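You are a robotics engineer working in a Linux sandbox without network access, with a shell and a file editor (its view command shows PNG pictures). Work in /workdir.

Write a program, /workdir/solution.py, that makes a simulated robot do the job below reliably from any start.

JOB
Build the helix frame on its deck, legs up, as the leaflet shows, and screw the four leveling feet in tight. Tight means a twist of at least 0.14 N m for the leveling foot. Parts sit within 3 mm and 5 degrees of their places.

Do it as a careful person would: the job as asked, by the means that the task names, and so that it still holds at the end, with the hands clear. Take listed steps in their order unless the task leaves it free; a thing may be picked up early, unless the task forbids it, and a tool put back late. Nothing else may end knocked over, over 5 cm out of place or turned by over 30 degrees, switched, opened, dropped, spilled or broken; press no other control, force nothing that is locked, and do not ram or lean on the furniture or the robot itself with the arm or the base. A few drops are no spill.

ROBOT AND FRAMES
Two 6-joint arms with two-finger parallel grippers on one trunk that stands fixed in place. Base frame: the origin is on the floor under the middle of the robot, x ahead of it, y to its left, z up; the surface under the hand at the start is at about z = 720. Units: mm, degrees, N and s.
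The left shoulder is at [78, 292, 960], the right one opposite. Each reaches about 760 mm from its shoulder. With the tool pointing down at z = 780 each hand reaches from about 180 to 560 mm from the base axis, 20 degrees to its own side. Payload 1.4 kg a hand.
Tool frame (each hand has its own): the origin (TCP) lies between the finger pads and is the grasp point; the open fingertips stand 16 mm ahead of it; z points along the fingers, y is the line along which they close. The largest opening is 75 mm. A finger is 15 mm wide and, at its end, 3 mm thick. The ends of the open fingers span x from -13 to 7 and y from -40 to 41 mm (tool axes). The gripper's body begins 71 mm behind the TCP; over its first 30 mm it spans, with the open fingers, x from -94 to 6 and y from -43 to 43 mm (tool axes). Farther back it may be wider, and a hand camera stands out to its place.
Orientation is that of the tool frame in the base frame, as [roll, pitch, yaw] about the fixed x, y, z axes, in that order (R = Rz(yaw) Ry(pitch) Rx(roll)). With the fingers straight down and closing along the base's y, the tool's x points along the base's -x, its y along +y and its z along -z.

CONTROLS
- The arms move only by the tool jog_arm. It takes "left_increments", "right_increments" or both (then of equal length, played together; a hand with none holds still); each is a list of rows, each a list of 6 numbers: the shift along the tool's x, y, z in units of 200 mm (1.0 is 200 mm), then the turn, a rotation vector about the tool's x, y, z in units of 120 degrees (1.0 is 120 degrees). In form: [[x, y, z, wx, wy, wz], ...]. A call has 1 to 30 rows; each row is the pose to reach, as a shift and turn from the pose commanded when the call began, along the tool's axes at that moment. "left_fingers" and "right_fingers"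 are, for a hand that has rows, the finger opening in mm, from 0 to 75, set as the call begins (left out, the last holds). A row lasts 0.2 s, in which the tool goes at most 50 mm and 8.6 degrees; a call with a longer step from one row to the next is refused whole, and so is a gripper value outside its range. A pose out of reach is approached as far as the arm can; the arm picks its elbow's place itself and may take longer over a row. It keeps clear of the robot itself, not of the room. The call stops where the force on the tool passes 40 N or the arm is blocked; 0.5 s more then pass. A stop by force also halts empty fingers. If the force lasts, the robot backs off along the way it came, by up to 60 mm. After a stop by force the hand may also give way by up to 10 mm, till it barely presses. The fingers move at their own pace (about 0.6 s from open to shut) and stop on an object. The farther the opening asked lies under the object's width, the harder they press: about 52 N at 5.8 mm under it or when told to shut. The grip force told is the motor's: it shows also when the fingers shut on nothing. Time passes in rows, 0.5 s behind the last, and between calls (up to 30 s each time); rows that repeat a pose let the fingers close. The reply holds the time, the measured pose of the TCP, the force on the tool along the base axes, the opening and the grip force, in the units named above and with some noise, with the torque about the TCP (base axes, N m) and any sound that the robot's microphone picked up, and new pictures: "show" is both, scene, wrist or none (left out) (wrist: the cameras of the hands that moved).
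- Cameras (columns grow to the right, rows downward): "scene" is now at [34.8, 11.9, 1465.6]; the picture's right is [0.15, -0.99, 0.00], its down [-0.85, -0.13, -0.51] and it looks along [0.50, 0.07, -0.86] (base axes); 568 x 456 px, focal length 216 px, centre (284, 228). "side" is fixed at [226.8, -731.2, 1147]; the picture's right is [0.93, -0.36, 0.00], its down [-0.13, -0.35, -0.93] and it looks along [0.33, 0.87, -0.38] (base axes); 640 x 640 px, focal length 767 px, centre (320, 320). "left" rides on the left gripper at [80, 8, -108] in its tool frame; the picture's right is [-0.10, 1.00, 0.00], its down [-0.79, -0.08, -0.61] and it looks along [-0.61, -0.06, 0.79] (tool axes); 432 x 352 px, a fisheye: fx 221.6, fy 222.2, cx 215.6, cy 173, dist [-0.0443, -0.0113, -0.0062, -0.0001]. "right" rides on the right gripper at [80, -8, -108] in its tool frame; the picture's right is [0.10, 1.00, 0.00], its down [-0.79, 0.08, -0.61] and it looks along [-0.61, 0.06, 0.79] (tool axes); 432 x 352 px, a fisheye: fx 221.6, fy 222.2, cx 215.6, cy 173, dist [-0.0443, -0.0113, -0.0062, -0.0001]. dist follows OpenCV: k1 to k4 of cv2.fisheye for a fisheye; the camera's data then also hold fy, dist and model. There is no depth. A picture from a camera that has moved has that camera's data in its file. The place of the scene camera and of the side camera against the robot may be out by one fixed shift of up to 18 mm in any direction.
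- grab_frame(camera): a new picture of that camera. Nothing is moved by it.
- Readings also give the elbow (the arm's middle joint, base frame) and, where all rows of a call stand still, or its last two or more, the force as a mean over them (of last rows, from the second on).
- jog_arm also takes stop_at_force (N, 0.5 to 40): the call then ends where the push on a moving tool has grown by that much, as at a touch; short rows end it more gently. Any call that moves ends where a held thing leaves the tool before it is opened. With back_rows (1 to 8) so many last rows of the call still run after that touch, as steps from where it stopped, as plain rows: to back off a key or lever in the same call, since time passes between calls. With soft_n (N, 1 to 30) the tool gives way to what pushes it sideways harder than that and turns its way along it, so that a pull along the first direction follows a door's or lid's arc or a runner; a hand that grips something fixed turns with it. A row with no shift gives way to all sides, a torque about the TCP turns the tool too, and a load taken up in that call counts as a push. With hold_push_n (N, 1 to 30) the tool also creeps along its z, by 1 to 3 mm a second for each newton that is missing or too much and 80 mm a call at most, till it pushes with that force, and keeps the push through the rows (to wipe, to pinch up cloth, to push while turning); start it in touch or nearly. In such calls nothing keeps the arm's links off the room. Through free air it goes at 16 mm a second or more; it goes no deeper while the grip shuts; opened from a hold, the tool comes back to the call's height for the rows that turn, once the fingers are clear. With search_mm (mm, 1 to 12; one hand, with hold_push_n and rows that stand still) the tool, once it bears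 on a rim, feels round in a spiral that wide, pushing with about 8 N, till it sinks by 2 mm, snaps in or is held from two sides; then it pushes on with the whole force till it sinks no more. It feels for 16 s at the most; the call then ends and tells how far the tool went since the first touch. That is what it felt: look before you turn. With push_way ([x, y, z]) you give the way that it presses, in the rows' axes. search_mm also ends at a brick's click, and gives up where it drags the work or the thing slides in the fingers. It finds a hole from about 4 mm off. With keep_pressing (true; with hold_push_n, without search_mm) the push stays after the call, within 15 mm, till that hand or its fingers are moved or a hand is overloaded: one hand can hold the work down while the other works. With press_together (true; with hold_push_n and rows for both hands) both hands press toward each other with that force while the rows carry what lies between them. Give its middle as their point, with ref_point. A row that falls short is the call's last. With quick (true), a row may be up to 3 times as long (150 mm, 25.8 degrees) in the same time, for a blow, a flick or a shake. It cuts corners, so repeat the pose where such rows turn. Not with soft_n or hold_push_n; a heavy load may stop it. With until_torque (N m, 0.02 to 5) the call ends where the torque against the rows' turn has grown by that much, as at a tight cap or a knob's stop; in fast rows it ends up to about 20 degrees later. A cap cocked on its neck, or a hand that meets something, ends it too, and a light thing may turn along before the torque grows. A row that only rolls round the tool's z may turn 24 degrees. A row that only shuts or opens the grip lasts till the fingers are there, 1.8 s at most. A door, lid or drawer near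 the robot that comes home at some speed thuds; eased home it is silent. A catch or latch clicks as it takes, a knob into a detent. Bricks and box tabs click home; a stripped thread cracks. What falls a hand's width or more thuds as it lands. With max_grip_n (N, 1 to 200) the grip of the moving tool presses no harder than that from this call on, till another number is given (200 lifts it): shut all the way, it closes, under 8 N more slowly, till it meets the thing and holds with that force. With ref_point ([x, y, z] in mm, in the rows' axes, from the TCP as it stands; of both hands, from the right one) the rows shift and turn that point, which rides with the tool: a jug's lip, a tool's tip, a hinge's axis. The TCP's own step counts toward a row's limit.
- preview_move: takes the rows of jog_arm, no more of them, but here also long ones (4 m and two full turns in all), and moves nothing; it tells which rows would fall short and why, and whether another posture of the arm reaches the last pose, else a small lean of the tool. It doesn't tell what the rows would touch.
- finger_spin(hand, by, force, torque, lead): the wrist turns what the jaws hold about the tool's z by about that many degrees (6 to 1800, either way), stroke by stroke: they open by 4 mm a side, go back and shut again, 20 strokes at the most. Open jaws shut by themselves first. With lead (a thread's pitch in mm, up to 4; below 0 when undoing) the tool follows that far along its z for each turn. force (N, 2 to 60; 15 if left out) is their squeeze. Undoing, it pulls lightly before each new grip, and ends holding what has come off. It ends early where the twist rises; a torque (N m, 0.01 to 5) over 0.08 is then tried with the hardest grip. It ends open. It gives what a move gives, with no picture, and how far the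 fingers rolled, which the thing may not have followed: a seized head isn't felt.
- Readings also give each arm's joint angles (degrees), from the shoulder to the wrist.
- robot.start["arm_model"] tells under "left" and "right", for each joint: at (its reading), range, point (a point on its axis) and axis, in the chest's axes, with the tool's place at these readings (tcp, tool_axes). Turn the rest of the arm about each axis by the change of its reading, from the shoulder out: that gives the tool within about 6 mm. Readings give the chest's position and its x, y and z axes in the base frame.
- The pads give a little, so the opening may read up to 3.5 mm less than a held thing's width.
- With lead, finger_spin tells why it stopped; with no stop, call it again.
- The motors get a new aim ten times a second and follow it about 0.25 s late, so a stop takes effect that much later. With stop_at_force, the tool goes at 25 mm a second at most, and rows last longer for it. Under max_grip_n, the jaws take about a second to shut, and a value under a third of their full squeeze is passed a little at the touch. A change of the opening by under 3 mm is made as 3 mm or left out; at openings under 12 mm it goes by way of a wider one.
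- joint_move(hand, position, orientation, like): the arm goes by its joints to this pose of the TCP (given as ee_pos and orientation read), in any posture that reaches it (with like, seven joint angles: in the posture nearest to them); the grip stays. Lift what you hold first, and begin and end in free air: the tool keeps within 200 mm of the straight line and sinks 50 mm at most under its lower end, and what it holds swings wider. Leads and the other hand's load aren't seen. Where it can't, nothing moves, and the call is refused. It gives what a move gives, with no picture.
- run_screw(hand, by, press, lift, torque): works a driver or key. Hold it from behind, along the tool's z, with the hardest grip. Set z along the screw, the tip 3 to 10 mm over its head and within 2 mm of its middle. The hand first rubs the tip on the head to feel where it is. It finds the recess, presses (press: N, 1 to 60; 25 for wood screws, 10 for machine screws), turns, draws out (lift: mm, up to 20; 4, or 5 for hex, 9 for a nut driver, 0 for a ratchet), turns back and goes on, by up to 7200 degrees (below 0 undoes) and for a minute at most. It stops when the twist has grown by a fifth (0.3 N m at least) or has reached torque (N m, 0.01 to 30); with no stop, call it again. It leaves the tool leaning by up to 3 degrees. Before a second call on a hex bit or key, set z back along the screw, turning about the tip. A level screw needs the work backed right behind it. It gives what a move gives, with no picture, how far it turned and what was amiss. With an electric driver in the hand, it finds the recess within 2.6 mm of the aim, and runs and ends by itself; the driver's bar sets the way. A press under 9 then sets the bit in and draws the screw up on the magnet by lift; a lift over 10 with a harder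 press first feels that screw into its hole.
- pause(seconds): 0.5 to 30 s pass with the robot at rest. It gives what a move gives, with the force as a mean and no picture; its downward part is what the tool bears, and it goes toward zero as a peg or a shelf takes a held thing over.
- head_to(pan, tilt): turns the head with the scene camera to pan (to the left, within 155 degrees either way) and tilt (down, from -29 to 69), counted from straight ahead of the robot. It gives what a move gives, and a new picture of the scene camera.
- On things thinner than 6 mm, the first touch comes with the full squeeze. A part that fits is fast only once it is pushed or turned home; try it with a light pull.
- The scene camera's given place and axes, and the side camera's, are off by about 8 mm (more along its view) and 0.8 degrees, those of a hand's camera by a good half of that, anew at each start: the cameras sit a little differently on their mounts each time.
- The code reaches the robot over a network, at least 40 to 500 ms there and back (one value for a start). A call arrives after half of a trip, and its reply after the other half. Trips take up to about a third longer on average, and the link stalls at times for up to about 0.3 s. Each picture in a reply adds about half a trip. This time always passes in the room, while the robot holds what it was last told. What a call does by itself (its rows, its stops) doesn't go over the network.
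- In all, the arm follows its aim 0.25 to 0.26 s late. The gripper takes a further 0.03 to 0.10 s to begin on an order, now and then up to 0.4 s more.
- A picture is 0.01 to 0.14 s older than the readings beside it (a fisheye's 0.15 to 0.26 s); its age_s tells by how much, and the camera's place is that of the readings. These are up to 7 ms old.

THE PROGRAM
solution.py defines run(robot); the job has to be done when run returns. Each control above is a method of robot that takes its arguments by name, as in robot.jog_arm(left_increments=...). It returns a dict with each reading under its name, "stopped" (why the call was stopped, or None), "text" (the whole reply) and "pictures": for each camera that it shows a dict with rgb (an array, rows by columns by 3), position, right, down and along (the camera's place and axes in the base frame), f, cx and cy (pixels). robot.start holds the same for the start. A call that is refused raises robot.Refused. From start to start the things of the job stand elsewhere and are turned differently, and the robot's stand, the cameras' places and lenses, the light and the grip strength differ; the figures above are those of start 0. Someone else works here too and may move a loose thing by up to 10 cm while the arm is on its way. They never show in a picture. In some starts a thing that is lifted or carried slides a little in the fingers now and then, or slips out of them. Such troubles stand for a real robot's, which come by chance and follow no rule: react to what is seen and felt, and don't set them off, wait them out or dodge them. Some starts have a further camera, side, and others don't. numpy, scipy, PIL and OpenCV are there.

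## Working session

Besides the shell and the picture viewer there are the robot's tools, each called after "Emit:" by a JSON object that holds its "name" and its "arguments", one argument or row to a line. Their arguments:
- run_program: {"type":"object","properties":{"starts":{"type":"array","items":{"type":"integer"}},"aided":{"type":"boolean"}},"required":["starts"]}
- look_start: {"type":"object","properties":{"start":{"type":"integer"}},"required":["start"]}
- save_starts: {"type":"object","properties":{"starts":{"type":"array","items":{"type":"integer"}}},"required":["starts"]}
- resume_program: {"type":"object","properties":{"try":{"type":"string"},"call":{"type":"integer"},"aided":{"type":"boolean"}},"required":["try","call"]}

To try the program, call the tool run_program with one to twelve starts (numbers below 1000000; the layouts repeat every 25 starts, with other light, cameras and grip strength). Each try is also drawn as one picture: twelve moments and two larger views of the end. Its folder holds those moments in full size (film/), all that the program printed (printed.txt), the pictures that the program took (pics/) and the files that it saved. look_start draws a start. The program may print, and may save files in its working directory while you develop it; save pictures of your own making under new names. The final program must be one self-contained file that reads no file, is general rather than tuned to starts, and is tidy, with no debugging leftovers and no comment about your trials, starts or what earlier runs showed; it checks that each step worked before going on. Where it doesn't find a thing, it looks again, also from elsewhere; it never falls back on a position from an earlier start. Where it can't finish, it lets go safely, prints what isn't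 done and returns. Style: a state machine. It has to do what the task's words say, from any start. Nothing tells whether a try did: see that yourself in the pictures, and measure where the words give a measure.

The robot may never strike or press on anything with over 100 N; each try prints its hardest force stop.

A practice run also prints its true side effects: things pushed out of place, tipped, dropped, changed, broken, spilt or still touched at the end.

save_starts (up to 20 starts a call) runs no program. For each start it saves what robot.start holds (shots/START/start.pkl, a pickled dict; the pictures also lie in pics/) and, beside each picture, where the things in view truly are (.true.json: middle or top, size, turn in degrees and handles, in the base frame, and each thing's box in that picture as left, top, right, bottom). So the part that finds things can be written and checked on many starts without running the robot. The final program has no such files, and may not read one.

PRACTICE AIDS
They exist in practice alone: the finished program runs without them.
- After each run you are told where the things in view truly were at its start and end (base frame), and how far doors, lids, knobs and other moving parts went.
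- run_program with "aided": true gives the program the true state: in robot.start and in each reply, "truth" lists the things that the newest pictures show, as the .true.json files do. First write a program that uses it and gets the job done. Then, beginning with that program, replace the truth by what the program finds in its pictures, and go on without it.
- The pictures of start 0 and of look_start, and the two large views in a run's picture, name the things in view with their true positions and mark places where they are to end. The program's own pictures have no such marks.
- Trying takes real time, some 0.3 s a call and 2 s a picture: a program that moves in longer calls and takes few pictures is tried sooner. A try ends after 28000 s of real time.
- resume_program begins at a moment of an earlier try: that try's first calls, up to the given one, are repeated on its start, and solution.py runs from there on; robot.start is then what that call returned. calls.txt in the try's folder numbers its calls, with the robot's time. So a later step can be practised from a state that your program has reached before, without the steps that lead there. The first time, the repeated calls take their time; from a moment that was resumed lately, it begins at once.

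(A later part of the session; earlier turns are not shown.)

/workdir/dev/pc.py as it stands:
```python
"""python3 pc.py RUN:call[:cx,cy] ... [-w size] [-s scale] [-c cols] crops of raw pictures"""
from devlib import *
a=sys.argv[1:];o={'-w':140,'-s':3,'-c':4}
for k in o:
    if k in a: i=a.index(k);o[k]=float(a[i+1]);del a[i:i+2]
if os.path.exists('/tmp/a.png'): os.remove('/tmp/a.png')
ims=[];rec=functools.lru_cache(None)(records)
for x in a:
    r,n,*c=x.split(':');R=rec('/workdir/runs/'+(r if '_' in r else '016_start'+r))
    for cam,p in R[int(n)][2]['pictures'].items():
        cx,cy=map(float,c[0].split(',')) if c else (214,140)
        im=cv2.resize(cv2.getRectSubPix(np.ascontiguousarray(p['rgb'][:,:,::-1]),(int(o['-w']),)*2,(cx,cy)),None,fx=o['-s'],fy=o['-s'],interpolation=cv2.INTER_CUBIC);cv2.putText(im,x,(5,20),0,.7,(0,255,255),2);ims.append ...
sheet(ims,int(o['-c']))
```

```bash
cd /workdir/dev; cat src/65_plan.py
```

```text
# ---------------------------------------------------------------- how each kind of part is held and where it goes

class Kind:
    """Grasps are tool poses in the part's frame. Its places, seats and then stands for a while, are poses in the deck's."""

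    def __init__(self, shape, grasps, seats, turns, lift, stands=()):
        grasps = [g for g in grasps if not within(carry(g[0], BODY_POINTS), shape.boxes, 10).any()]
        self.shape, self.seats, self.places, self.lift = shape, seats, [*seats, *stands], lift
        self.grasps, self.costs, self.widths, self.openings = (np.array(column) for column in zip(*grasps))
        self.turns = np.array([turn(z=angle) for angle in np.arange(turns) * 360 / turns])


def joist_grasps(length):
    """Grasps from the top, and for a fallen joist from the bottom and across its height."""
    spots = np.arange(20 - length / 2, length / 2 - 10, 10)
    cuts = [*CROSS_ROWS] if length > 300 else []
    tops = [(down((x, 0, -10), yaw, tilt), 0.05 * max(abs(x) - 25, 0) + 0.08 * abs(tilt), JOIST_WIDTH, 28)
            for x in spots for yaw in (0, 180) for tilt in range(-30, 41, 10) if all(abs(x - cut) > 14 for cut in cuts)]
    fallen = [(shift(z=-20) @ turn(x=roll) @ down((x, 0, height), yaw, tilt), 3 + 0.04 * abs(x) + 0.1 * abs(tilt), width, width + 20)
              for roll, height, width in ((180, 10, JOIST_WIDTH), (90, 14.5, 40), (-90, 14.5, 40))
              for x in (-90, -25, 25, 90) for yaw in (0, 180) for tilt in (-15, 0, 15)]
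    return tops + fallen


def leg_grasps():
    """Grasps from the top, and for a fallen leg from the side."""
    tops = [(down((0, 0, -22), yaw, tilt) @ shift(2, 0, -5), 0.04 * abs(tilt) + 0.002 * tilt ** 2, LEG_WIDTH, 46)
            for yaw in range(0, 360, 90) for tilt in range(-45, 61, 15)]
    fallen = [(turn(z=yaw) @ shift(z=z) @ turn(y=90) @ down((0, 0, 10), flip, tilt), 3 + 0.08 * abs(tilt), LEG_WIDTH, 46)
              for yaw in range(0, 360, 90) for z in (-60, -80) for flip in (0, 180) for tilt in (-20, 0, 20)]
    return tops + fallen


def head_grasp(yaw, tilt, depth=5.0):
    """A grasp of a foot's head, with the fingertips this far beyond its middle."""
    return down((0, 0, 0), yaw, tilt) @ shift(1.5, 0, depth - 16)


def stud_grasp(tilt):
    """A grasp of a foot's stud, with the fingertips just short of the head."""
    pose = down((0, 0, 0), 0, 180 + tilt) @ shift(1, 0, -11)
    return shift(z=-HEAD / 2 - 3.5 - carry(pose, [(7, 0, 16), (-8, 0, 16)])[:, 2].max()) @ pose


def foot_grasps():
    """The same grasps of head and stud from each like turn. Those of no set width are rough: they serve only to move it."""
    heads = [(head_grasp(0, tilt), 0.07 * abs(tilt) + cramped, 2 * HEAD_RADIUS, opening)
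             for tilt in range(-90, 91, 15) for opening, cramped in ((46, 0), (39, 4))]
    studs = [(stud_grasp(tilt), 0.02 * abs(tilt), 2 * STUD_RADIUS, 24) for tilt in range(-20, 101, 10)]
    rough = [(shift(z=-STUD / 2) @ turn(x=side) @ head_grasp(0, 0), 4, 0, 42) for side in (90, -90)]
    rough += [(head_grasp(0, tilt, depth), 5 - depth, 0, 42) for tilt in range(-180, 180, 30) for depth in (0, -4)]
    return [(turn(z=yaw) @ pose, *rest) for yaw in range(0, 360, 15) for pose, *rest in heads + studs + rough]


KINDS = {
    "long joist": Kind(LONG_JOIST, joist_grasps(320), [shift(0, y, FRAME_TOP) for y in LONG_ROWS], 2, 68,
                       [shift(0, y, FRAME_TOP + 7) for y in (-45, 45)]),
    "cross joist": Kind(CROSS_JOIST, joist_grasps(260), [planar(x, 0, FRAME_TOP, 90) for x in CROSS_ROWS], 2, 68,
                        [planar(x, y, FRAME_TOP + 40, 90) for x in (-67, 67) for y in (-16, 16)]),
    "leg": Kind(LEG, leg_grasps(), [shift(x, y, DECK_TOP + LEG_HEIGHT) for x, y in POCKETS], 4, 60,
                [shift(x, y, DECK_TOP + LEG_HEIGHT) for x in (-50, 50) for y in (-45, 45)]),
    "foot": Kind(FOOT, foot_grasps(), [shift(x, y, DECK_TOP + LEG_HEIGHT + THREAD + HEAD / 2) for x, y in POCKETS], 24, 42),
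}

# ---------------------------------------------------------------- planning

NEEDED, PLENTY = 6.0, 16.0  # room of a posture that will just do, and that leaves nothing to wish for
NEVER = -1000.0
STAND_OFF = 55.0  # how far a hand keeps back before it takes a part from the other
PARTING = 11.0  # how far the giving hand then opens
APART = 40.0  # the gap that the arms keep between them
PARKS = {"left": down((270, 310, 980)), "right": down((270, -390, 980))}
SPOTS = np.dstack([GRID, np.full(GRID.shape[:2], TABLE)])[::5, ::5].reshape(-1, 3)


def hand_blocks(opening):
    """Boxes, in the tool's frame, that hold the gripper with its camera while it lets go of something this wide."""
    blocks = [box((-94, 6), span(0, 96), (-105, -68)), box((-80, -8), span(0, 72), (-260, -105)),
              box((66, 110), span(0, 52), (-135, -95)), box((0, 70), span(0, 20), (-126, -106))]
    levels = np.unique(FINGER_POINTS[:, 2])
    for low, high in zip(levels, levels[1:]):
        layer = FINGER_POINTS[(FINGER_POINTS[:, 2] >= low) & (FINGER_POINTS[:, 2] <= high)]
        blocks.append(box(layer[:, 0], span(0, opening + PARTING + 2 * layer[:, 1].max()), (low, high)))
    return np.array(blocks)


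def spread_out(spots, ranks, apart, count):
    """The best of these spots that keep apart from each other."""
    chosen = []
    for spot in spots[np.argsort(-ranks)]:
        if len(chosen) < count and all(norm(spot - rival) > apart for rival in chosen):
            chosen.append(spot)
    return chosen


def weaker(first, second):
    """The score of two steps, one after the other."""
    return np.minimum(first, second) + 0.01 * (first + second)


class Route:
    """One way to bring a part nearer to its seat: who takes it and how, whether it is passed on, and where it stops.

    It may stop in another seat or on a stand; with no stop it is laid down in an open spot, to be taken anew.
    """

    def __init__(self, score, part, seat, hand=None, grasp=None, stop=None, passed=False):
        self.score, self.part, self.seat, self.hand, self.grasp = score, part, seat, hand, grasp
        self.stop, self.passed = stop, passed


class Planner:
    """Chooses hands, grasps and ways from what the world model holds."""

    def __init__(self, world):
        self.world, self.fences, self.edge = world, [], None

    def relief(self, without=()):
        world = self.world
        return Relief([block for item in world.items if item not in without and item.parent not in HANDS and not item.lost
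                       for block in carry(world.pose(item), item.shape.blocks)] + self.fences)

    def ease(self, hand, tools, openings, relief, lift, needed=NEEDED):
        """A score for working at each of these tool poses, having come straight down by lift."""
        room = np.minimum(self.world.room(hand, tools), self.world.room(hand, shift(z=lift) @ tools) + 3)
        openings, scores = np.broadcast_to(openings, room.shape), np.full(room.shape, NEVER)
        tips = hand_points(0)[:, 2] > -25
        for opening in np.unique(openings):
            tried = (room > needed) & (openings == opening)
            if tried.any():
                points = carry_all(tools[tried], hand_points(opening))
                free = (relief.above(points[:, tips], 2).min(1) > 2) & (relief.above(points[:, ~tips], 6).min(1) > 7)
                snug = sum(relief.above(points, margin).min(1) < 2 for margin in (6, 12))
                scores[tried] = np.where(free, np.minimum(room[tried], PLENTY) - 2 * snug, NEVER)
        return scores

    def takes(self, hand, kind, pose, relief):
        """For each grasp, the score of taking a part that has this pose."""
        return self.ease(hand, pose @ kind.grasps, kind.openings, relief, kind.lift) - kind.costs

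    def _puts(self, hand, kind, place, relief, grasps, widths, needed):
        tools = (self.world.frame("deck") @ kind.places[place] @ kind.turns)[:, None] @ grasps
        scores = self.ease(hand, tools, widths + 16, relief, kind.lift, needed)
        return scores - 0.2 * np.clip(45 - self.world.spare(hand, tools), 0, 45)  # a stretched arm is less exact

    def puts(self, hand, kind, place, relief):
        """For each grasp, the score of putting a part in one of its places."""
        scores, exact = np.full(len(kind.grasps), NEVER), kind.widths > 0
        scores[exact] = self._puts(hand, kind, place, relief, kind.grasps[exact], kind.widths[exact], NEEDED).max(0)
        return scores - kind.costs

    def puts_held(self, part, place, relief):
        """For each like turn, the score of putting a held part in one of its places."""
        return self._puts(part.parent, KINDS[part.kind], place, relief, inv(part.pose)[None], part.width, 2.0)[:, 0]

    def routes(self, parts, seats):
        """The best route for each of these like parts to each of these seats."""
        name, around = parts[0].kind, self.relief(parts)
        kind, world = KINDS[name], self.world
        stops = range(len(kind.seats), len(kind.places)) or world.free_seats(name)
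        puts = functools.lru_cache(None)(lambda hand, place: self.puts(hand, kind, place, around))

        @functools.lru_cache(None)
        def onward(stop, seat):
            start = world.frame("deck") @ kind.places[stop]
            return max(weaker(self.takes(hand, kind, start, around), puts(hand, seat)).max() for hand in HANDS)

        @functools.lru_cache(None)
        def takes(part, hand):
            if part.parent in HANDS:
                return np.array([PLENTY if part.parent == hand else NEVER])
            return self.takes(hand, kind, world.pose(part), self.relief([part])) - part.shunned

        @functools.lru_cache(None)
        def first_step(part, hand, place, passed):
            held = part.parent == hand
            if takes(part, hand).max() < NEVER / 2:
                return NEVER, None
            if passed:
                holds = (inv(part.pose)[None], [part.width]) if held else (kind.grasps, kind.widths)
                return next(self.pairs(kind, *holds, takes(part, hand), puts(other(hand), place)), (NEVER, None))[:2]
            if held:
                return self.puts_held(part, place, around).max() + 5, None
            scores = weaker(takes(part, hand), puts(hand, place))
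            return scores.max(), scores.argmax()

        found = {}
        for part, seat in itertools.product(parts, seats):
            hand = max(HANDS, key=lambda side: takes(part, side).max())
            scores = takes(part, hand)
            best = Route(scores.max() - (30 if name == "foot" else 60), part, seat, hand, scores.argmax())
            for passed, stop, hand in itertools.product((False, True), [seat, *stops], HANDS):
                toll = 12 * passed + 10 * (stop != seat) + 12 * part.failures[passed]
                if best.score < PLENTY - toll and (stop == seat or best.score < onward(stop, seat) - toll):
                    score, grasp = first_step(part, hand, stop, passed)
                    score = (score if stop == seat else weaker(score, onward(stop, seat))) - toll
                    if score > best.score:
                        best = Route(score, part, seat, hand, grasp, stop, passed)
            found[part, seat] = best
        return found

    def next_route(self, parts, seats):
        """Shares the seats out among the parts, and gives the hardest route; those that bode ill wait till last."""
        found = self.routes(parts, seats)
        count = min(len(parts), len(seats))
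        shares = [[found[pair] for pair in zip(some, order)]
                  for some in itertools.combinations(parts, count) for order in itertools.permutations(seats, count)]
        best = max(shares, key=lambda routes: sum(max(route.score, -100) for route in routes))
        return min((route for route in best if route.score > NEVER / 2), default=None,
                   key=lambda route: (route.stop is None or np.max(route.part.shunned) > 9, route.score))

    @staticmethod
    def pairs(kind, grasps, widths, gives, gets):
        """Yields, best first, the score of giving and receiving grasps that leave each other alone, and these two."""
        givers = np.flatnonzero((gives > NEVER / 2) & (np.array(widths) > 0))
        getters, balls = np.flatnonzero(gets > NEVER / 2), HAND_BALLS[[1, 2, 4, 5, 6, 7]]
        if not len(givers) or not len(getters):
            return
        middles = [carry_all(poses, balls[:, :3]).reshape(-1, 3) for poses in (grasps[givers], kind.grasps[getters])]
        gaps = distance.cdist(*middles).reshape(len(givers), len(balls), len(getters), -1) - balls[:, 3, None, None] - balls[:, 3]
        scores = np.where(gaps.min((1, 3)) > 15, weaker(gives[givers, None], gets[getters]), NEVER)
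        sight = np.linspace(CAMERA - 30 * EZ, (0, 0, 10), 10)[:-2]
        for at in np.argsort(-scores, axis=None)[:600]:
            i, j = np.unravel_index(at, scores.shape)
            giver, getter = givers[i], getters[j]
            own = np.vstack([hand_points(kind.openings[getter]), hand_points(kind.widths[getter]), sight])
            points, blocks = carry(inv(grasps[giver]) @ kind.grasps[getter], own), hand_blocks(widths[giver])
            if scores[i, j] > NEVER / 2 and not within(points[own[:, 2] > -5], blocks, 2).any() \
                    and not within(points[own[:, 2] <= -5], blocks, 12).any():
                yield scores[i, j], giver, getter

    def meeting(self, part, stop):
        """A pose of the giving tool in the air, and a grasp by which the other hand can take the part there for its stop."""
        world, kind, relief, giver = self.world, KINDS[part.kind], self.relief(), part.parent
        taker, rng = other(giver), np.random.default_rng(part.failures[True])
        pairs = list(self.pairs(kind, inv(part.pose)[None], [part.width], np.array([PLENTY]), self.puts(taker, kind, stop, relief)))
        if not pairs:
            return None, None
        merits, _, grasps = (np.array(column) for column in zip(*pairs))
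        picks, tools = rng.integers(len(pairs), size=12000), np.tile(np.eye(4), (12000, 1, 1))
        tools[:, :3, :3] = Rotation.from_quat(rng.normal(size=(12000, 4))).as_matrix()
        tools[:, :3, 3] = rng.uniform((280, -100, 900), (480, 100, 1040), (12000, 3))
        for scale in (1.0, 0.6, 0.3, 0.0):
            takers = tools @ part.pose @ kind.grasps[grasps[picks]]
            room = np.min([world.room(hand, poses @ shift(z=-back))
                           for hand, poses in ((giver, tools), (taker, takers)) for back in (0, STAND_OFF)], 0)
            likings = 0.6 * merits[picks] - 2 * (tools + takers)[:, 2, 2] - 0.01 * tools[:, 2, 3]
            few = np.argsort(-np.minimum(room, PLENTY) - likings)[:400]
            gaps, limbs = world.gaps(giver, tools[few], takers[few]), len(LIMB_BALLS)
            apart = np.minimum(gaps[:, :limbs].min((1, 2)), gaps[..., :limbs].min((1, 2)))
            points = [carry_all(tools[few] @ part.pose, part.shape.skin), *(carry_all(t[few], hand_points(50)) for t in (tools, takers))]
            clear = relief.above(np.hstack(points), 16).min(1)
            room = np.min([room[few], NEEDED + (apart - APART - 5) / 3, NEEDED + (clear - 30) / 2], 0)
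            order = np.argsort(-np.minimum(room, PLENTY) - likings[few] - 20 * (room > NEEDED))[:60]
            picks, tools = np.repeat(picks[few[order]], 40), np.repeat(tools[few[order]], 40, axis=0)
            noise = rng.normal(size=(2, len(tools), 3)) * scale * (np.arange(len(tools)) % 40 > 0)[:, None]
            tools[:, :3, :3] = Rotation.from_rotvec(0.2 * noise[0]).as_matrix() @ tools[:, :3, :3]
            tools[:, :3, 3] += 25 * noise[1]
        return (tools[0], grasps[picks[0]]) if room[order[0]] > NEEDED else (None, None)

    def clearing(self, part):
        """A pose in an open spot at which the held part can be laid down, as low and as upright as may be."""
        hand, relief, opening = part.parent, self.relief(), part.width + 16
        spots = SPOTS[SPOTS[:, 0] > self.edge + 70]
        rank = np.minimum(self.world.room(hand, np.array([down(spot + 30 * EZ) for spot in spots])), 20)
        rank += 6 * sum(relief.above(spots, margin) > -height for margin, height in ((30, 10), (50, 25), (70, 25)))
        tools = np.array([down(spot + 300 * EZ, yaw, tilt) for spot in spread_out(spots, rank, 50, 8)
                          for yaw in range(0, 360, 30) for tilt in range(-30, 46, 15)])
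        tools[:, 2, 3] -= np.minimum(relief.above(carry_all(tools @ part.pose, part.shape.skin)).min(1) - 1,
                                     relief.above(carry_all(tools, hand_points(opening)), 2).min(1) - 3)
        poses = tools @ part.pose
        scores = self.ease(hand, tools, opening, relief, KINDS[part.kind].lift) + 10 * poses[:, 2, 2] - 0.3 * poses[:, 2, 3]
        return poses[scores.argmax()]

    def stroke(self, foot):
        """The hand, tilt and yaws, in clockwise order, of the best stroke for turning a foot."""
        centre, relief = shift(*self.world.pose(foot)[:3, 3]), self.relief([foot])
        yaws, best = np.arange(360, -360, -5.0), (NEVER, None, 0, [])
        for hand, tilt in itertools.product(HANDS, (0, 12, 24, 36, 48)):
            tools = centre @ np.array([head_grasp(yaw, tilt, 2.0) for yaw in yaws[:72]])
            labels, count = ndimage.label(np.tile(self.ease(hand, tools, 48, relief, 30), 2) > NEEDED + 1)
            if count:
                run = yaws[labels == np.bincount(labels)[1:].argmax() + 1]
                best = max(best, (min(len(run) * 5, 200) - 2.0 * tilt, hand, tilt, run), key=lambda entry: entry[0])
        return best[1:]

    def haven(self, hand, rivals):
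        """A pose near its park at which a hand leaves room for the other one at each of the poses rivals."""
        world, side = self.world, np.sign(PARKS[hand][1, 3])
        moves = np.array(list(itertools.product((0, -60, 60), (0, 70, 140), (0, 70, 140), (0, 20, 40), (0, 40, 80))))
        tools = np.array([down(PARKS[hand][:3, 3] + (x, side * y, z), side * yaw, tilt) for x, y, z, tilt, yaw in moves])
        usable = (world.room(hand, tools) > NEEDED) & (self.relief().above(carry_all(tools, hand_points(75)), 16).min(1) > 25)
        gaps = np.min([world.gaps(hand, tools, rival).min((1, 2)) for rival in rivals], 0)
        return tools[np.where(usable, np.minimum(gaps, APART + 20) - 0.03 * abs(moves).sum(1), NEVER).argmax()]

    def vantage(self, hand, point, far, favour, rivals):
        """A tool pose from which the hand's camera sees a point past the other arm, or None. favour rates lines of sight."""
        world, relief = self.world, self.relief()
        ahead = math.degrees(math.atan2(*(point - world.chains[hand].base)[1::-1]))
        options = np.array(list(itertools.product((0, 40, 90), range(-150, 151, 15), range(-30, 81, 10))))
        tools = np.array([down(point, ahead + yaw, tilt) @ shift(*(far + back) * np.array([0.24, 0, -0.97]) - CAMERA)
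                          for back, yaw, tilt in options])
        room = world.room(hand, tools)
        usable = (room > 2) & (relief.above(carry_all(tools, hand_points(75)), 16).min(1) > 25)
        for rival in rivals:
            usable[usable] = world.gaps(hand, tools[usable], rival).min((1, 2)) > APART
        eyes, (middles, radii) = carry_all(tools, CAMERA[None])[:, 0], world.balls(other(hand), rivals[-1])
        bulky = radii > 30
        hidden = (np.linalg.norm(np.linspace(point, eyes, 12)[..., None, :] - middles[bulky], axis=-1) < radii[bulky]).any((0, 2))
        scores = np.minimum(room, 12) - abs(options) @ (0.05, 0.025, 0.05) + favour(lengthen(eyes - point))
        scores -= 15 * (hidden | ~relief.shows(eyes, point))
        for tried in range(6):
            best = np.where(usable, scores, NEVER).argmax()
            if usable[best] and self.way(hand, tools[best], 75)[1] < 6:
                return tools[best]
            usable &= np.linalg.norm(eyes - eyes[best], axis=1) > 50 + 20 * tried
        return None

    def way(self, hand, goal, opening):
        """Joint angles that lead to a tool pose over the things on the table and past the other arm, and the room that they lack."""
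        world, relief, start, held = self.world, self.relief(), self.world.tool(hand), self.world.held(hand)
        points = np.vstack([hand_points(opening), *([carry(held.pose, held.shape.skin)] if held else [])])
        first, last, limits = world.angles[hand], world.readings(hand, goal), world.chains[hand].limits

        def raised(pose, level):
            inward = unit(np.r_[world.chains[hand].base[:2] - pose[:2, 3], 0])
            tries = np.array([shift(*(inward * step + EZ * (level - pose[2, 3]))) @ pose for step in range(0, 160, 20)])
            return tries[np.minimum(world.room(hand, tries), NEEDED).argmax()]

        def rate(vias):
            stops = [first, *np.clip(vias, limits[:, 0] + 6, limits[:, 1] - 6), last] if len(vias) else [first, last]
            path = np.vstack([np.linspace(a, b, 2 + int(abs(b - a).max() / 3.5)) for a, b in zip(stops, stops[1:])])
            tools = world.tools(hand, path)
            clear = np.min([relief.above(carry_all(tools, points), 16).min(1), 22 + 3 * (world.room(hand, tools) - 2),
                            world.gaps(hand, tools, world.tool(other(hand))).min((1, 2)) - 8], 0)
            eased = 3.0 * np.arange(len(path))
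            lack = np.maximum(np.minimum(np.minimum(clear[0] + eased, clear[-1] + eased[::-1]), 22) - clear, 0)
            return (np.minimum(lack, 60) ** 2 + 0.1 * lack).sum() + len(path), stops[1:], lack.max()

        best, top, rng = rate([]), max(start[2, 3], goal[2, 3]), np.random.default_rng(0)
        detours = [[raised(pose, top + rise) for pose in (start, goal)] for rise in (0, 35, 80, 130, 190)]
        detours += [[goal @ shift(z=-90)], [start @ shift(z=-90)], [start @ shift(z=-90), goal @ shift(z=-90)]]
        for vias in detours + [None] * 250:
            if best[2] < (2 if vias else 4):
                break
            if vias:
                vias = [world.readings(hand, pose) for pose in vias]
            else:
                vias = best[1][:-1] if len(best[1]) > 2 else np.linspace([first, *best[1]][-2], last, 3)[:2]
                vias = vias + rng.normal(size=(2, 6)) * rng.choice([3, 8, 20]) * (rng.random((2, 1)) < 0.7)
            best = min(best, rate(vias), key=lambda entry: entry[0])
        return best[1:]

    def pull(self):
        """The shift, first aside and then back, that brings the deck nearer yet leaves it well on the table."""
        world = self.world
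        deck = world.frame("deck")
        rim = carry(deck, DECK.skin[DECK.skin[:, 2] == 0])
        others = cKDTree(np.vstack([carry(world.pose(item), item.shape.skin)[:, :2] for item in world.items
                                    if item.parent != "deck" and not item.lost]))
        nearest = max(self.edge + 105, 245 + abs(deck[0, :2] * (135, 105)).max())
        best = (0.0, np.zeros(3))
        for length, side in itertools.product(np.arange(deck[0, 3] - nearest, 15, -10), range(-40, 41, 4)):
            gaps = [others.query((rim + (-back, side, 0))[:, :2])[0].min() for back in np.linspace(0, length, 12)]
            if min(gaps) > 2.5:
                best = max(best, (length + 3 * min(min(gaps), 14) - 0.6 * abs(side), np.array([-length, side, 0.0])),
                           key=lambda entry: entry[0])
        return best[1]
```

```bash
cd /workdir/dev; sed -n 1,100p src/30_view.py; cat src/60_arm.py
```

```text
# ---------------------------------------------------------------- pictures

class View:
    """One picture with its lens and the camera pose that came with it."""

    def __init__(self, picture):
        self.rgb = np.asarray(picture["rgb"])
        self.image = cv2.GaussianBlur(self.rgb.astype(np.float32), (0, 0), 0.6)
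        self.focal = np.array([picture["f"], picture.get("fy", picture["f"])], float)
        self.centre = np.array([picture["cx"], picture["cy"]], float)
        self.dist = picture.get("dist")
        axes = np.array([picture["right"], picture["down"], picture["along"]], float).T
        self.given = rigid(square_up(axes), picture["position"])
        self.pose = self.given
        self.inside = np.zeros(self.rgb.shape[:2], bool)
        self.inside[3:-3, 3:-3] = True
        if self.dist is not None:
            rows, columns = np.indices(self.inside.shape)
            self.inside &= np.hypot(columns - self.centre[0], rows - self.centre[1]) < 0.95 * self.focal[0]
        self.usable = self.open = self.inside & ~self._robot()

    def _robot(self):
        """The robot's large black parts, and the black corners of a fisheye picture."""
        top = self.image.max(2)
        chroma = top - self.image.min(2)
        white = np.percentile(top, 90)
        dark = ((top < 0.42 * white) & (chroma < 0.3 * top + 4)).astype(np.uint8)
        dark = cv2.morphologyEx(dark, cv2.MORPH_OPEN, np.ones((2, 2), np.uint8))
        _, labels, stats, _ = cv2.connectedComponentsWithStats(dark)
        large = stats[:, cv2.CC_STAT_AREA] > 2500
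        large[0] = False
        return cv2.dilate(large[labels].astype(np.uint8), np.ones((7, 7), np.uint8)) > 0

    def _bend(self, angle):
        t = angle * angle
        k = self.dist
        return angle * (1 + t * (k[0] + t * (k[1] + t * (k[2] + t * k[3]))))

    def project(self, points):
        """Pixels of points given in the camera's frame."""
        xy, z = points[..., :2], points[..., 2:]
        if self.dist is None:
            return xy / np.maximum(z, 1.0) * self.focal + self.centre
        radius = np.linalg.norm(xy, axis=-1, keepdims=True) + 1e-9
        angle = np.arctan2(radius, z)
        bent = self._bend(np.minimum(angle, 1.3)) + np.maximum(angle - 1.3, 0)
        return xy * bent / radius * self.focal + self.centre

    def rays(self, pixels):
        """Unit directions of pixels, in the camera's frame."""
        xy = (np.asarray(pixels, float) - self.centre) / self.focal
        radius = np.linalg.norm(xy, axis=-1, keepdims=True) + 1e-9
        angle = np.arctan(radius)
        if self.dist is not None:
            grid = np.linspace(0, 1.3, 400)
            angle = np.interp(radius, self._bend(grid), grid)
        return np.concatenate([xy / radius * np.sin(angle), np.cos(angle)], -1)

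    def pixels(self, points):
        """Pixels of points given in the base frame."""
        return self.project(carry(inv(self.pose), points))

    def on_level(self, pixels, z):
        """Where the rays of these pixels meet the level z."""
        ray = self.rays(pixels) @ self.pose[:3, :3].T
        eye = self.pose[:3, 3]
        return eye + ray * (z - eye[2]) / np.minimum(ray[..., 2:], -1e-3)

    def sample(self, pixels, image=None):
        image = self.image if image is None else image
        flat = np.asarray(pixels, np.float32).reshape(-1, 2)
        padded = np.zeros((-(-max(len(flat), 1) // 512) * 512, 2), np.float32)
        padded[:len(flat)] = flat
        out = cv2.remap(image, padded.reshape(-1, 512, 2), None, cv2.INTER_LINEAR, borderMode=cv2.BORDER_REPLICATE)
        return out.reshape(-1, *image.shape[2:])[:len(flat)].reshape(*np.shape(pixels)[:-1], *image.shape[2:])

    def clear(self, pixels, mask=None):
        mask = self.usable if mask is None else mask
        p = np.rint(pixels).astype(int)
        inside = (p >= 0).all(-1) & (p[..., 0] < mask.shape[1]) & (p[..., 1] < mask.shape[0])
        return inside & mask[p[..., 1].clip(0, mask.shape[0] - 1), p[..., 0].clip(0, mask.shape[1] - 1)]


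# ---------------------------------------------------------------- fitting shapes to edges

class Trace:
    """The edge points of one shape that a view shows, and where the picture has them."""

    def __init__(self, view, bodies, index):
        shape, pose = bodies[index][:2]
        self.view, self.index, self.pose = view, index, pose
        self.weight = bodies[index][2]
        eye = inv(pose)[:3, 3]
        sight = eye - shape.points
        sight /= np.linalg.norm(sight, axis=1)[:, None]
        face, flank = (sight * shape.face).sum(1), (sight * shape.flank).sum(1)
        pixels = view.project(carry(pose, shape.points))
        self.mask = view.inside if shape.black else view.usable
        pick = np.flatnonzero(((face > 0.1) | (flank > 0.1) & ~shape.flat) & view.clear(pixels, self.mask))
        for other, other_pose, _ in bodies:
# ---------------------------------------------------------------- moving an arm

SHAKE = np.array([0.3, 1.2, -1.1, 1.0, 0.6, 0.7])  # a swing, in degrees, that just frees each joint from its friction
DRAG = np.array([0.25, 0.9, 0.3, 0.55, 0.5, 0.35])  # how far friction holds each joint behind its aim
CALM = [*np.linspace(1.6, 0.6, 13), 0]  # swings that die away


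class Arm:
    """Sends rows to one arm, and keeps track of the joint angles that its motors aim at."""

    def __init__(self, robot, world, hand):
        self.robot, self.world, self.hand = robot, world, hand
        self.chain = world.chains[hand]
        self.aim, self.synced = world.angles[hand], None
        self.droop = np.array([0, -0.08, -0.25, 0.15, 0, 0])
        self.reply = robot.start

    @property
    def angles(self):
        return self.world.angles[self.hand]

    @property
    def tool(self):
        return self.world.tool(self.hand)

    @property
    def opening(self):
        return self.world.openings[self.hand]

    @property
    def sure(self):
        """Whether the aim is known exactly: a stop of either arm resets it to where the tool is."""
        return self.synced == self.world.stops and abs(self.aim - self.angles).max() < 2.5

    def take(self, reply):
        self.reply = reply
        self.world.read(reply)
        if reply["stopped"]:
            self.aim = self.angles
        return reply

    def jump(self, angles):
        """A move by the joints in free air, after which the aim is known exactly."""
        pose = self.chain.pose(angles)
        reply = self.robot.joint_move(hand=self.hand, position=pose[:3, 3].tolist(),
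                                      orientation=to_euler(pose[:3, :3]).tolist(), like=np.insert(angles, 2, 0).tolist())
        self.aim, self.synced = angles, self.world.stops
        return self.take(reply)

    def rows(self, aims):
        back = inv(self.chain.pose(self.aim))
        steps = [back @ self.chain.pose(aim) for aim in aims]
        return [[*(step[:3, 3] / 200).tolist(), *(rotvec(step[:3, :3]) / 120).tolist()] for step in steps]

    def spaced(self, aims, most):
        """The aims, with more between them wherever a step would exceed most (mm, degrees)."""
        out, last = [], self.aim
        for aim in aims:
            for count in itertools.count(1):
                poses = [self.chain.pose(q) for q in np.linspace(last, aim, count + 1)]
                steps = np.array([gap(a, b) for a, b in zip(poses, poses[1:])]).reshape(-1, 2, 3)
                if (np.linalg.norm(steps, axis=2) < most).all():
                    break
            out += list(np.linspace(last, aim, count + 1)[1:])
            last = aim
        return out

    def play(self, aims, fingers=None, show=False, **options):
        aims = self.spaced(aims, (44, 20 if options.get("quick") else 8.2))
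        if fingers is not None:
            options[self.hand + "_fingers"] = float(fingers)
        for first in range(0, len(aims), 30):
            part = aims[first:first + 30]
            if show and first + 30 >= len(aims):
                options["show"] = "wrist"
            options[self.hand + "_increments"] = self.rows(part)
            reply = self.robot.jog_arm(**options)
            self.aim = part[-1]
            if self.take(reply)["stopped"]:
                break
        return self.reply

    def aims(self, poses):
        return [self.world.readings(self.hand, pose) + self.droop for pose in poses]

    def shaken(self, poses, sizes=1.2):
        """Aims that swing about these poses, so that friction leaves no joint behind."""
        sizes = np.broadcast_to(sizes, len(poses)) * (-1) ** np.arange(len(poses))
        return [aim + SHAKE * size for aim, size in zip(self.aims(poses), sizes)]

    def led(self, poses):
        """Aims that run ahead of these poses by as much as friction holds each joint back."""
        aims = np.array(self.aims(poses))
        return list(aims + DRAG * np.tanh(np.gradient(aims, axis=0) / 0.15))

    def line(self, goal, step=12.0, start=None):
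        """An even number of poses along the straight way from the tool, or from start, to goal."""
        start = self.tool if start is None else start
        way = gap(start, goal)
        count = 2 * max(1, math.ceil(max(norm(way[:3]) / step, norm(way[3:]) / 5) / 2))
        return [nudge(start, way * (k + 1) / count) for k in range(count)]

    def slide(self, goal, step=8.0, **options):
        """Goes straight to a pose, shaking itself free of friction, and stands still there."""
        line = self.line(goal, step)
        return self.play(self.shaken(line + [goal] * 2, [1.2] * len(line) + [0, 0]), **options)

    def settle(self, goal, step=6.0, **options):
        """Goes straight to a pose in free air, comes to rest on it, and learns how far the arm droops there."""
        line = self.line(goal, step) if norm(gap(self.tool, goal)[:3]) > step else []
        reply = self.play(self.shaken(line + [goal] * len(CALM), [1.2] * len(line) + CALM), **options)
        miss = self.world.readings(self.hand, goal) - self.angles
        if abs(miss).max() < 1.0:
            self.droop = self.droop + 0.35 * miss
        return reply

    def reach(self, goal, near=1.5, tries=3, **options):
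        """Settles again and again, aiming against its miss, till it is near a pose. Returns the miss in mm."""
        bias = np.zeros(6)
        for _ in range(tries):
            stopped = self.settle(nudge(goal, bias), **options)["stopped"]
            miss = gap(self.tool, goal)
            if stopped or norm(miss[:3]) < near:
                break
            bias += 0.4 * miss
        return norm(miss[:3])

    def relax(self):
        """Takes the aim back to where the tool is, so that it neither pushes nor pulls."""
        return self.play(self.shaken([self.tool] * 5, [1.2, 1.0, 0.8, 0.6, 0]))

    def grip(self, opening, **options):
        return self.play([self.aim] * 3, fingers=opening, **options)

    def torque(self, point):
        """The torque, in N m, that acts on the tool about the plumb line through a point."""
        lever = (self.tool[:3, 3] - point) / 1000
        return self.reply[self.hand + "_torque"][2] + np.cross(lever, self.reply[self.hand + "_contact_force"])[2]
```

```bash
cd /workdir/dev; sed -n 100,250p src/30_view.py; grep -n "def mask_hand" -A45 src/*.py | cut -d- -f3- | cut -c1-170
```

```text
        for other, other_pose, _ in bodies:
            if len(pick) and not shape.black:
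                into = inv(other_pose) @ pose
                pick = pick[~other.hides(carry(into, eye), carry(into, shape.points[pick]))]
        points = shape.points[pick]
        tangent = view.project(carry(pose, points + shape.along[pick])) - pixels[pick]
        scale = np.linalg.norm(tangent, axis=1) + 1e-9
        tangent /= scale[:, None]
        normal = tangent[:, ::-1] * (1, -1)
        outward = ((view.project(carry(pose, points + shape.flank[pick])) - pixels[pick]) * normal).sum(1)
        self.normal = normal * np.where(outward < 0, -1, 1)[:, None]
        self.tangent, self.points, self.pick, self.shape = tangent, points, pick, shape
        self.signed = shape.signed[pick] & ((face[pick] > 0.1) | shape.black)
        self.tint = shape.tint[pick]
        sliver = (abs(flank[pick] - 0.03) < 0.04) & ~shape.flat[pick] & (not shape.black)  # its two edges get mixed up
        self.trust = np.where(self.signed, 1.0, 0.5) * np.clip(scale / 0.7, 0.15, 1.0) * np.where(sliver, 0.3, 1.0)
        self.start = pixels[pick]

    def scan(self, reach):
        """Edge strength along each point's normal, in steps of half a pixel."""
        steps = np.arange(-2 * reach - 2, 2 * reach + 3) / 2
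        line = self.start[:, None] + steps[:, None] * self.normal[:, None]
        profile = sum(self.view.sample(line + side * self.tangent[:, None]) for side in (-1.2, 0, 1.2)) / 3
        drop = (profile[:, :-2] - profile[:, 2:]) / (profile[:, 1:-1].mean(2, keepdims=True) + 25)
        raw = profile[:, :-2] - profile[:, 2:]
        signed = self.signed[:, None]
        self.sharp = np.where(signed, (raw * self.tint[:, None]).sum(2), np.linalg.norm(raw, axis=2))
        self.strength = np.where(signed, (drop * self.tint[:, None]).sum(2), np.linalg.norm(drop, axis=2))
        self.strength = np.maximum(self.strength, 0) * self.view.clear(line[:, 1:-1], self.mask)
        self.steps = steps[1:-1]

    def match(self, reach):
        """Picks the likeliest edge within reach pixels of each point."""
        self.scan(reach)
        s = self.sharp
        peak = (s[:, 1:-1] >= s[:, :-2]) & (s[:, 1:-1] > s[:, 2:])
        strength = np.minimum(self.strength[:, 1:-1], 0.25) * peak
        best = (strength * np.exp(-0.5 * (self.steps[1:-1] / (0.7 * reach)) ** 2)).argmax(1)
        rows = np.arange(len(s))
        a, b, c = (s[rows, best + i] for i in range(3))
        self.offset = self.steps[best + 1] + 0.25 * (a - c) / np.minimum(a - 2 * b + c, -1e-6)
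        self.quality = np.clip((strength[rows, best] - 0.025) / 0.1, 0, 1)
        self.offset[self.quality == 0] = 0

    def sensitivity(self):
        """Pixels that each point moves along its normal as the shape shifts and turns (mm, degrees)."""
        seen = carry(self.pose, self.points)
        slope = np.array([((self.view.project(seen + 0.01 * axis) - self.start) * self.normal).sum(1) / 0.01
                          for axis in np.eye(3)]).T
        return np.hstack([slope, np.radians(np.cross(seen - self.pose[:3, 3], slope))])


class Fit:
    """Fits parameters so that shapes lie on the edges that one or more views show.

    layout(x) gives, for each view, a list of (shape, pose in the camera's frame, weight); a
    shape of weight 0 only hides others. sigma is how far each parameter is likely to be from 0.
    """

    def __init__(self, views, layout, sigma, start=None):
        self.views, self.layout = views, layout
        self.sigma = np.array(sigma, float)
        self.x = np.zeros(len(sigma)) if start is None else np.array(start, float)
        self.motions = None

    def _trace(self):
        self.traces = [(v, Trace(view, bodies, i))
                       for v, (view, bodies) in enumerate(zip(self.views, self.layout(self.x)))
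                       for i, body in enumerate(bodies) if body[2] > 0]

    def _jacobian(self):
        if self.motions is None:
            scenes = [self.layout(self.x + step) for step in np.eye(len(self.x)) * 0.01]
            self.motions = [np.array([gap(t.pose, scene[v][t.index][1]) for scene in scenes]).T / 0.01
                            for v, t in self.traces]
        return np.vstack([t.sensitivity() @ motion for (_, t), motion in zip(self.traces, self.motions)])

    def _joined(self, name):
        return np.concatenate([getattr(t, name) for _, t in self.traces])

    def refine(self, reaches=(6, 4, 3, 2, 2)):
        self.motions = None
        for reach in reaches:
            self._trace()
            for _, trace in self.traces:
                trace.match(reach)
            jacobian, offset = self._jacobian(), self._joined("offset")
            base = np.concatenate([t.quality * t.trust * t.weight for _, t in self.traces])
            step = np.zeros(len(self.x))
            for width in np.geomspace(0.6 * reach, 0.22 * reach, 5):
                weight = base / (1 + ((offset - jacobian @ step) / width) ** 2) ** 2
                self.normal = jacobian.T @ (jacobian * weight[:, None]) + np.diag(self.sigma ** -2)
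                step = np.linalg.solve(self.normal, jacobian.T @ (weight * offset) - self.x / self.sigma ** 2)
            self.x = self.x + step
            rest = np.split(offset - jacobian @ step, np.cumsum([len(t.points) for _, t in self.traces])[:-1])
            for (_, trace), residual in zip(self.traces, rest):
                trace.residual = residual
                trace.good = (abs(residual) < 0.8) & (trace.quality > 0.15)
        self.spread = np.sqrt(np.diag(np.linalg.inv(self.normal)))
        return self

    def support(self, index=None, view=None):
        """The share of the visible edge that was found where it should be, and its amount."""
        chosen = [t for v, t in self.traces if index in (None, t.index) and view in (None, v)]
        found = sum((t.trust * t.good).sum() for t in chosen)
        return found / (sum(t.trust.sum() for t in chosen) + 1e-6), found

    def search(self, scale=1.0, reach=24, seeds=3, draws=1500):
        """Looks for the best fit within about scale times sigma of the present parameters."""
        self._trace()
        for _, trace in self.traces:
            trace.scan(reach)
        trust = np.concatenate([t.trust * t.weight for _, t in self.traces]).astype(np.float32)
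        if len(trust) < 10:
            return self.refine((2,))
        strength = np.minimum(self._joined("strength"), 0.15)
        jacobian = (2 * self._jacobian()).astype(np.float32)
        rng = np.random.default_rng(0)
        few = rng.permutation(len(trust))[:400]
        strength, jacobian, trust = strength[few], jacobian[few], trust[few]
        rows, middle = np.arange(len(few))[:, None], strength.shape[1] // 2
        sigma = self.sigma * scale

        def scores(steps, blur):
            table = ndimage.gaussian_filter1d(ndimage.maximum_filter1d(strength, int(blur) + 1), blur, mode="constant")
            table[:, [0, -1]] = 0
            at = np.rint(jacobian @ steps.T.astype(np.float32) + middle).astype(int).clip(0, 2 * middle)
            return trust @ table[rows, at] / trust.sum() - 0.0005 * ((steps / sigma) ** 2).sum(1)

        steps = rng.normal(size=(draws, len(sigma))) * sigma
        steps[0] = 0
        for blur in (6.0, 4.0, 3.0, 2.0):
            steps = steps[np.argsort(-scores(steps, blur))[:draws // 25]]
            shape = np.linalg.inv(jacobian.T @ jacobian / (len(few) * blur ** 2) + np.diag(sigma ** -2.0))
            jitter = rng.normal(size=(len(steps) * 24, len(sigma))) @ np.linalg.cholesky(shape).T * 0.6
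            steps = np.vstack([steps, np.repeat(steps, 24, axis=0) + jitter])
        starts = []
        for step in steps[np.argsort(-scores(steps, 2.0))]:
            if all(np.std(jacobian @ (step - other)) > 5 for other in starts):
                starts.append(step)
            if len(starts) == seeds:
                break
        origin, results = self.x, []
        for step in starts:
            self.x = origin + step
            share, amount = self.refine((5, 3, 2)).support()
            results.append((share * amount ** 0.5, self.x))
        self.x = max(results, key=lambda result: result[0])[1]
        return self.refine((3, 2, 2))
src/25_parts.py:120:def mask_hand(view, tool, opening):
    """Takes the hand that carries the camera out of the usable part of its picture."""
    mask = np.zeros(view.usable.shape, np.uint8)
    finger = FINGER_POINTS + (0, opening / 2, 0)
    body = np.array([(x, y, z) for x in (8, -94) for y in np.linspace(-52, 52, 5) for z in (-64, -150)])
    for points in (finger, finger * (1, -1, 1), body):
        pixels = view.pixels(carry(tool, points))
        cv2.fillConvexPoly(mask, cv2.convexHull(np.rint(pixels).astype(np.int32)), 1)
    view.open = view.inside & (cv2.dilate(mask, np.ones((5, 5), np.uint8)) == 0)
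    view.usable = view.usable & view.open


def mask_arm(view, joints, tool, opening):
    """Takes an arm that stands between the camera and the table out of the usable part of a picture."""
    limbs = np.vstack([np.linspace(a, b, 12) for a, b in zip(joints[:4], joints[1:5])])
    hand = carry(tool, hand_points(opening))
    points = carry(inv(view.pose), np.vstack([limbs, hand]))
    radii = np.r_[np.full(len(limbs), 50), np.where(hand_points(opening)[:, 2] > -65, 5, 14)]
    mask = np.zeros(view.usable.shape, np.uint8)
    depths = points[:, 2] if view.dist is None else np.linalg.norm(points, axis=1) * (points[:, 2] > 0)
    for depth, pixel, radius in zip(depths, view.project(points), radii):
        if depth > 30:
            cv2.circle(mask, tuple(int(v) for v in pixel), math.ceil(view.focal[0] * radius / depth), 1, -1)
    view.usable, view.open = view.usable & (mask == 0), view.open & (mask == 0)
```

```bash
cd /workdir/dev; grep -n "other hand doesn't\|meeting" ../runs/018_start4/log.txt ../runs/018_start8/log.txt ../runs/018_start22/log.txt ../runs/018_start17/log.txt| cut -d: -f1,3- | cut -c9-170; python3 pc.py 018_start4:129:205,135 018_start4:134:205,135 018_start4:163:205,135 018_start4:168:205,135 018_start4:184:205,135 018_start4:189:205,135 018_start4:206:205,135 018_start8:146:205,135 018_start8:151:205,135 018_start8:168:205,135 018_start8:173:205,135 018_start8:200:205,135 -w 110 -s 3.6
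```

```text
018_start4/log.txt:126   meeting ('[-0.1 0.8 -0.6 412.6 -83.6 910.3]', np.int64(461), np.float64(30.0), '[0.3 -0.9 -0.3]')
018_start4/log.txt:130 PRINT the other hand doesn't see the foot where it should be
018_start4/log.txt:130   meeting ('[0.1 0.9 -0.3 451.5 65.3 883.3]', np.int64(656), np.float64(30.0), '[0.4 -0.8 -0.5]')
018_start4/log.txt:135 PRINT the other hand doesn't see the foot where it should be
018_start4/log.txt:159   meeting ('[0.1 1.0 -0.2 324.8 56.1 942.8]', np.int64(201), np.float64(30.0), '[0.3 -0.8 -0.4]')
018_start4/log.txt:164 PRINT the other hand doesn't see the foot where it should be
018_start4/log.txt:164   meeting ('[-0.1 0.8 -0.6 482.1 19.2 950.6]', np.int64(1176), np.float64(30.0), '[0.4 -0.9 -0.1]')
018_start4/log.txt:169 PRINT the other hand doesn't see the foot where it should be
018_start4/log.txt:181   meeting ('[0.4 0.9 -0.2 345.8 -11.9 909.6]', np.int64(266), np.float64(30.0), '[0.2 -0.9 -0.4]')
018_start4/log.txt:185 PRINT the other hand doesn't see the foot where it should be
018_start4/log.txt:185   meeting ('[0.5 0.8 -0.4 312.8 -141.6 961.8]', np.int64(331), np.float64(30.0), '[-0.1 -1.0 -0.2]')
018_start4/log.txt:190 PRINT the other hand doesn't see the foot where it should be
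018_start4/log.txt:203   meeting ('[-0.2 0.8 -0.6 413.2 -18.0 969.3]', np.int64(6), np.float64(30.0), '[0.3 -0.9 -0.1]')
018_start4/log.txt:207 PRINT the other hand doesn't see the foot where it should be
018_start4/log.txt:207   meeting ('[0.3 0.9 -0.2 309.0 50.5 915.6]', np.int64(1060), np.float64(30.0), '[-0.0 -0.7 -0.7]')
018_start8/log.txt:62   meeting ('[-0.1 0.8 -0.6 340.0 -68.2 833.4]', np.int64(3), np.float64(24.0), '[0.3 -0.6 -0.7]')
018_start8/log.txt:143   meeting ('[0.1 0.9 -0.5 438.7 -27.9 912.4]', np.int64(331), np.float64(30.0), '[0.2 -0.9 -0.4]')
018_start8/log.txt:147 PRINT the other hand doesn't see the foot where it should be
018_start8/log.txt:147   meeting ('[0.2 1.0 -0.2 370.5 30.6 904.4]', np.int64(71), np.float64(30.0), '[0.1 -0.9 -0.5]')
018_start8/log.txt:152 PRINT the other hand doesn't see the foot where it should be
018_start8/log.txt:165   meeting ('[-0.1 0.8 -0.6 387.7 16.9 923.2]', np.int64(786), np.float64(30.0), '[0.3 -0.9 -0.3]')
018_start8/log.txt:169 PRINT the other hand doesn't see the foot where it should be
018_start8/log.txt:169   meeting ('[-0.2 0.8 -0.6 422.1 -23.2 917.0]', np.int64(526), np.float64(30.0), '[0.4 -0.8 -0.3]')
018_start8/log.txt:174 PRINT the other hand doesn't see the foot where it should be
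018_start8/log.txt:197   meeting ('[-0.1 0.8 -0.6 399.6 -77.4 901.0]', np.int64(1499), np.float64(30.0), '[0.4 -0.8 -0.4]')
018_start8/log.txt:201 PRINT the other hand doesn't see the foot where it should be
018_start8/log.txt:201   meeting ('[0.1 1.0 -0.2 339.9 99.6 893.6]', np.int64(18), np.float64(30.0), '[0.1 -0.8 -0.5]')
```

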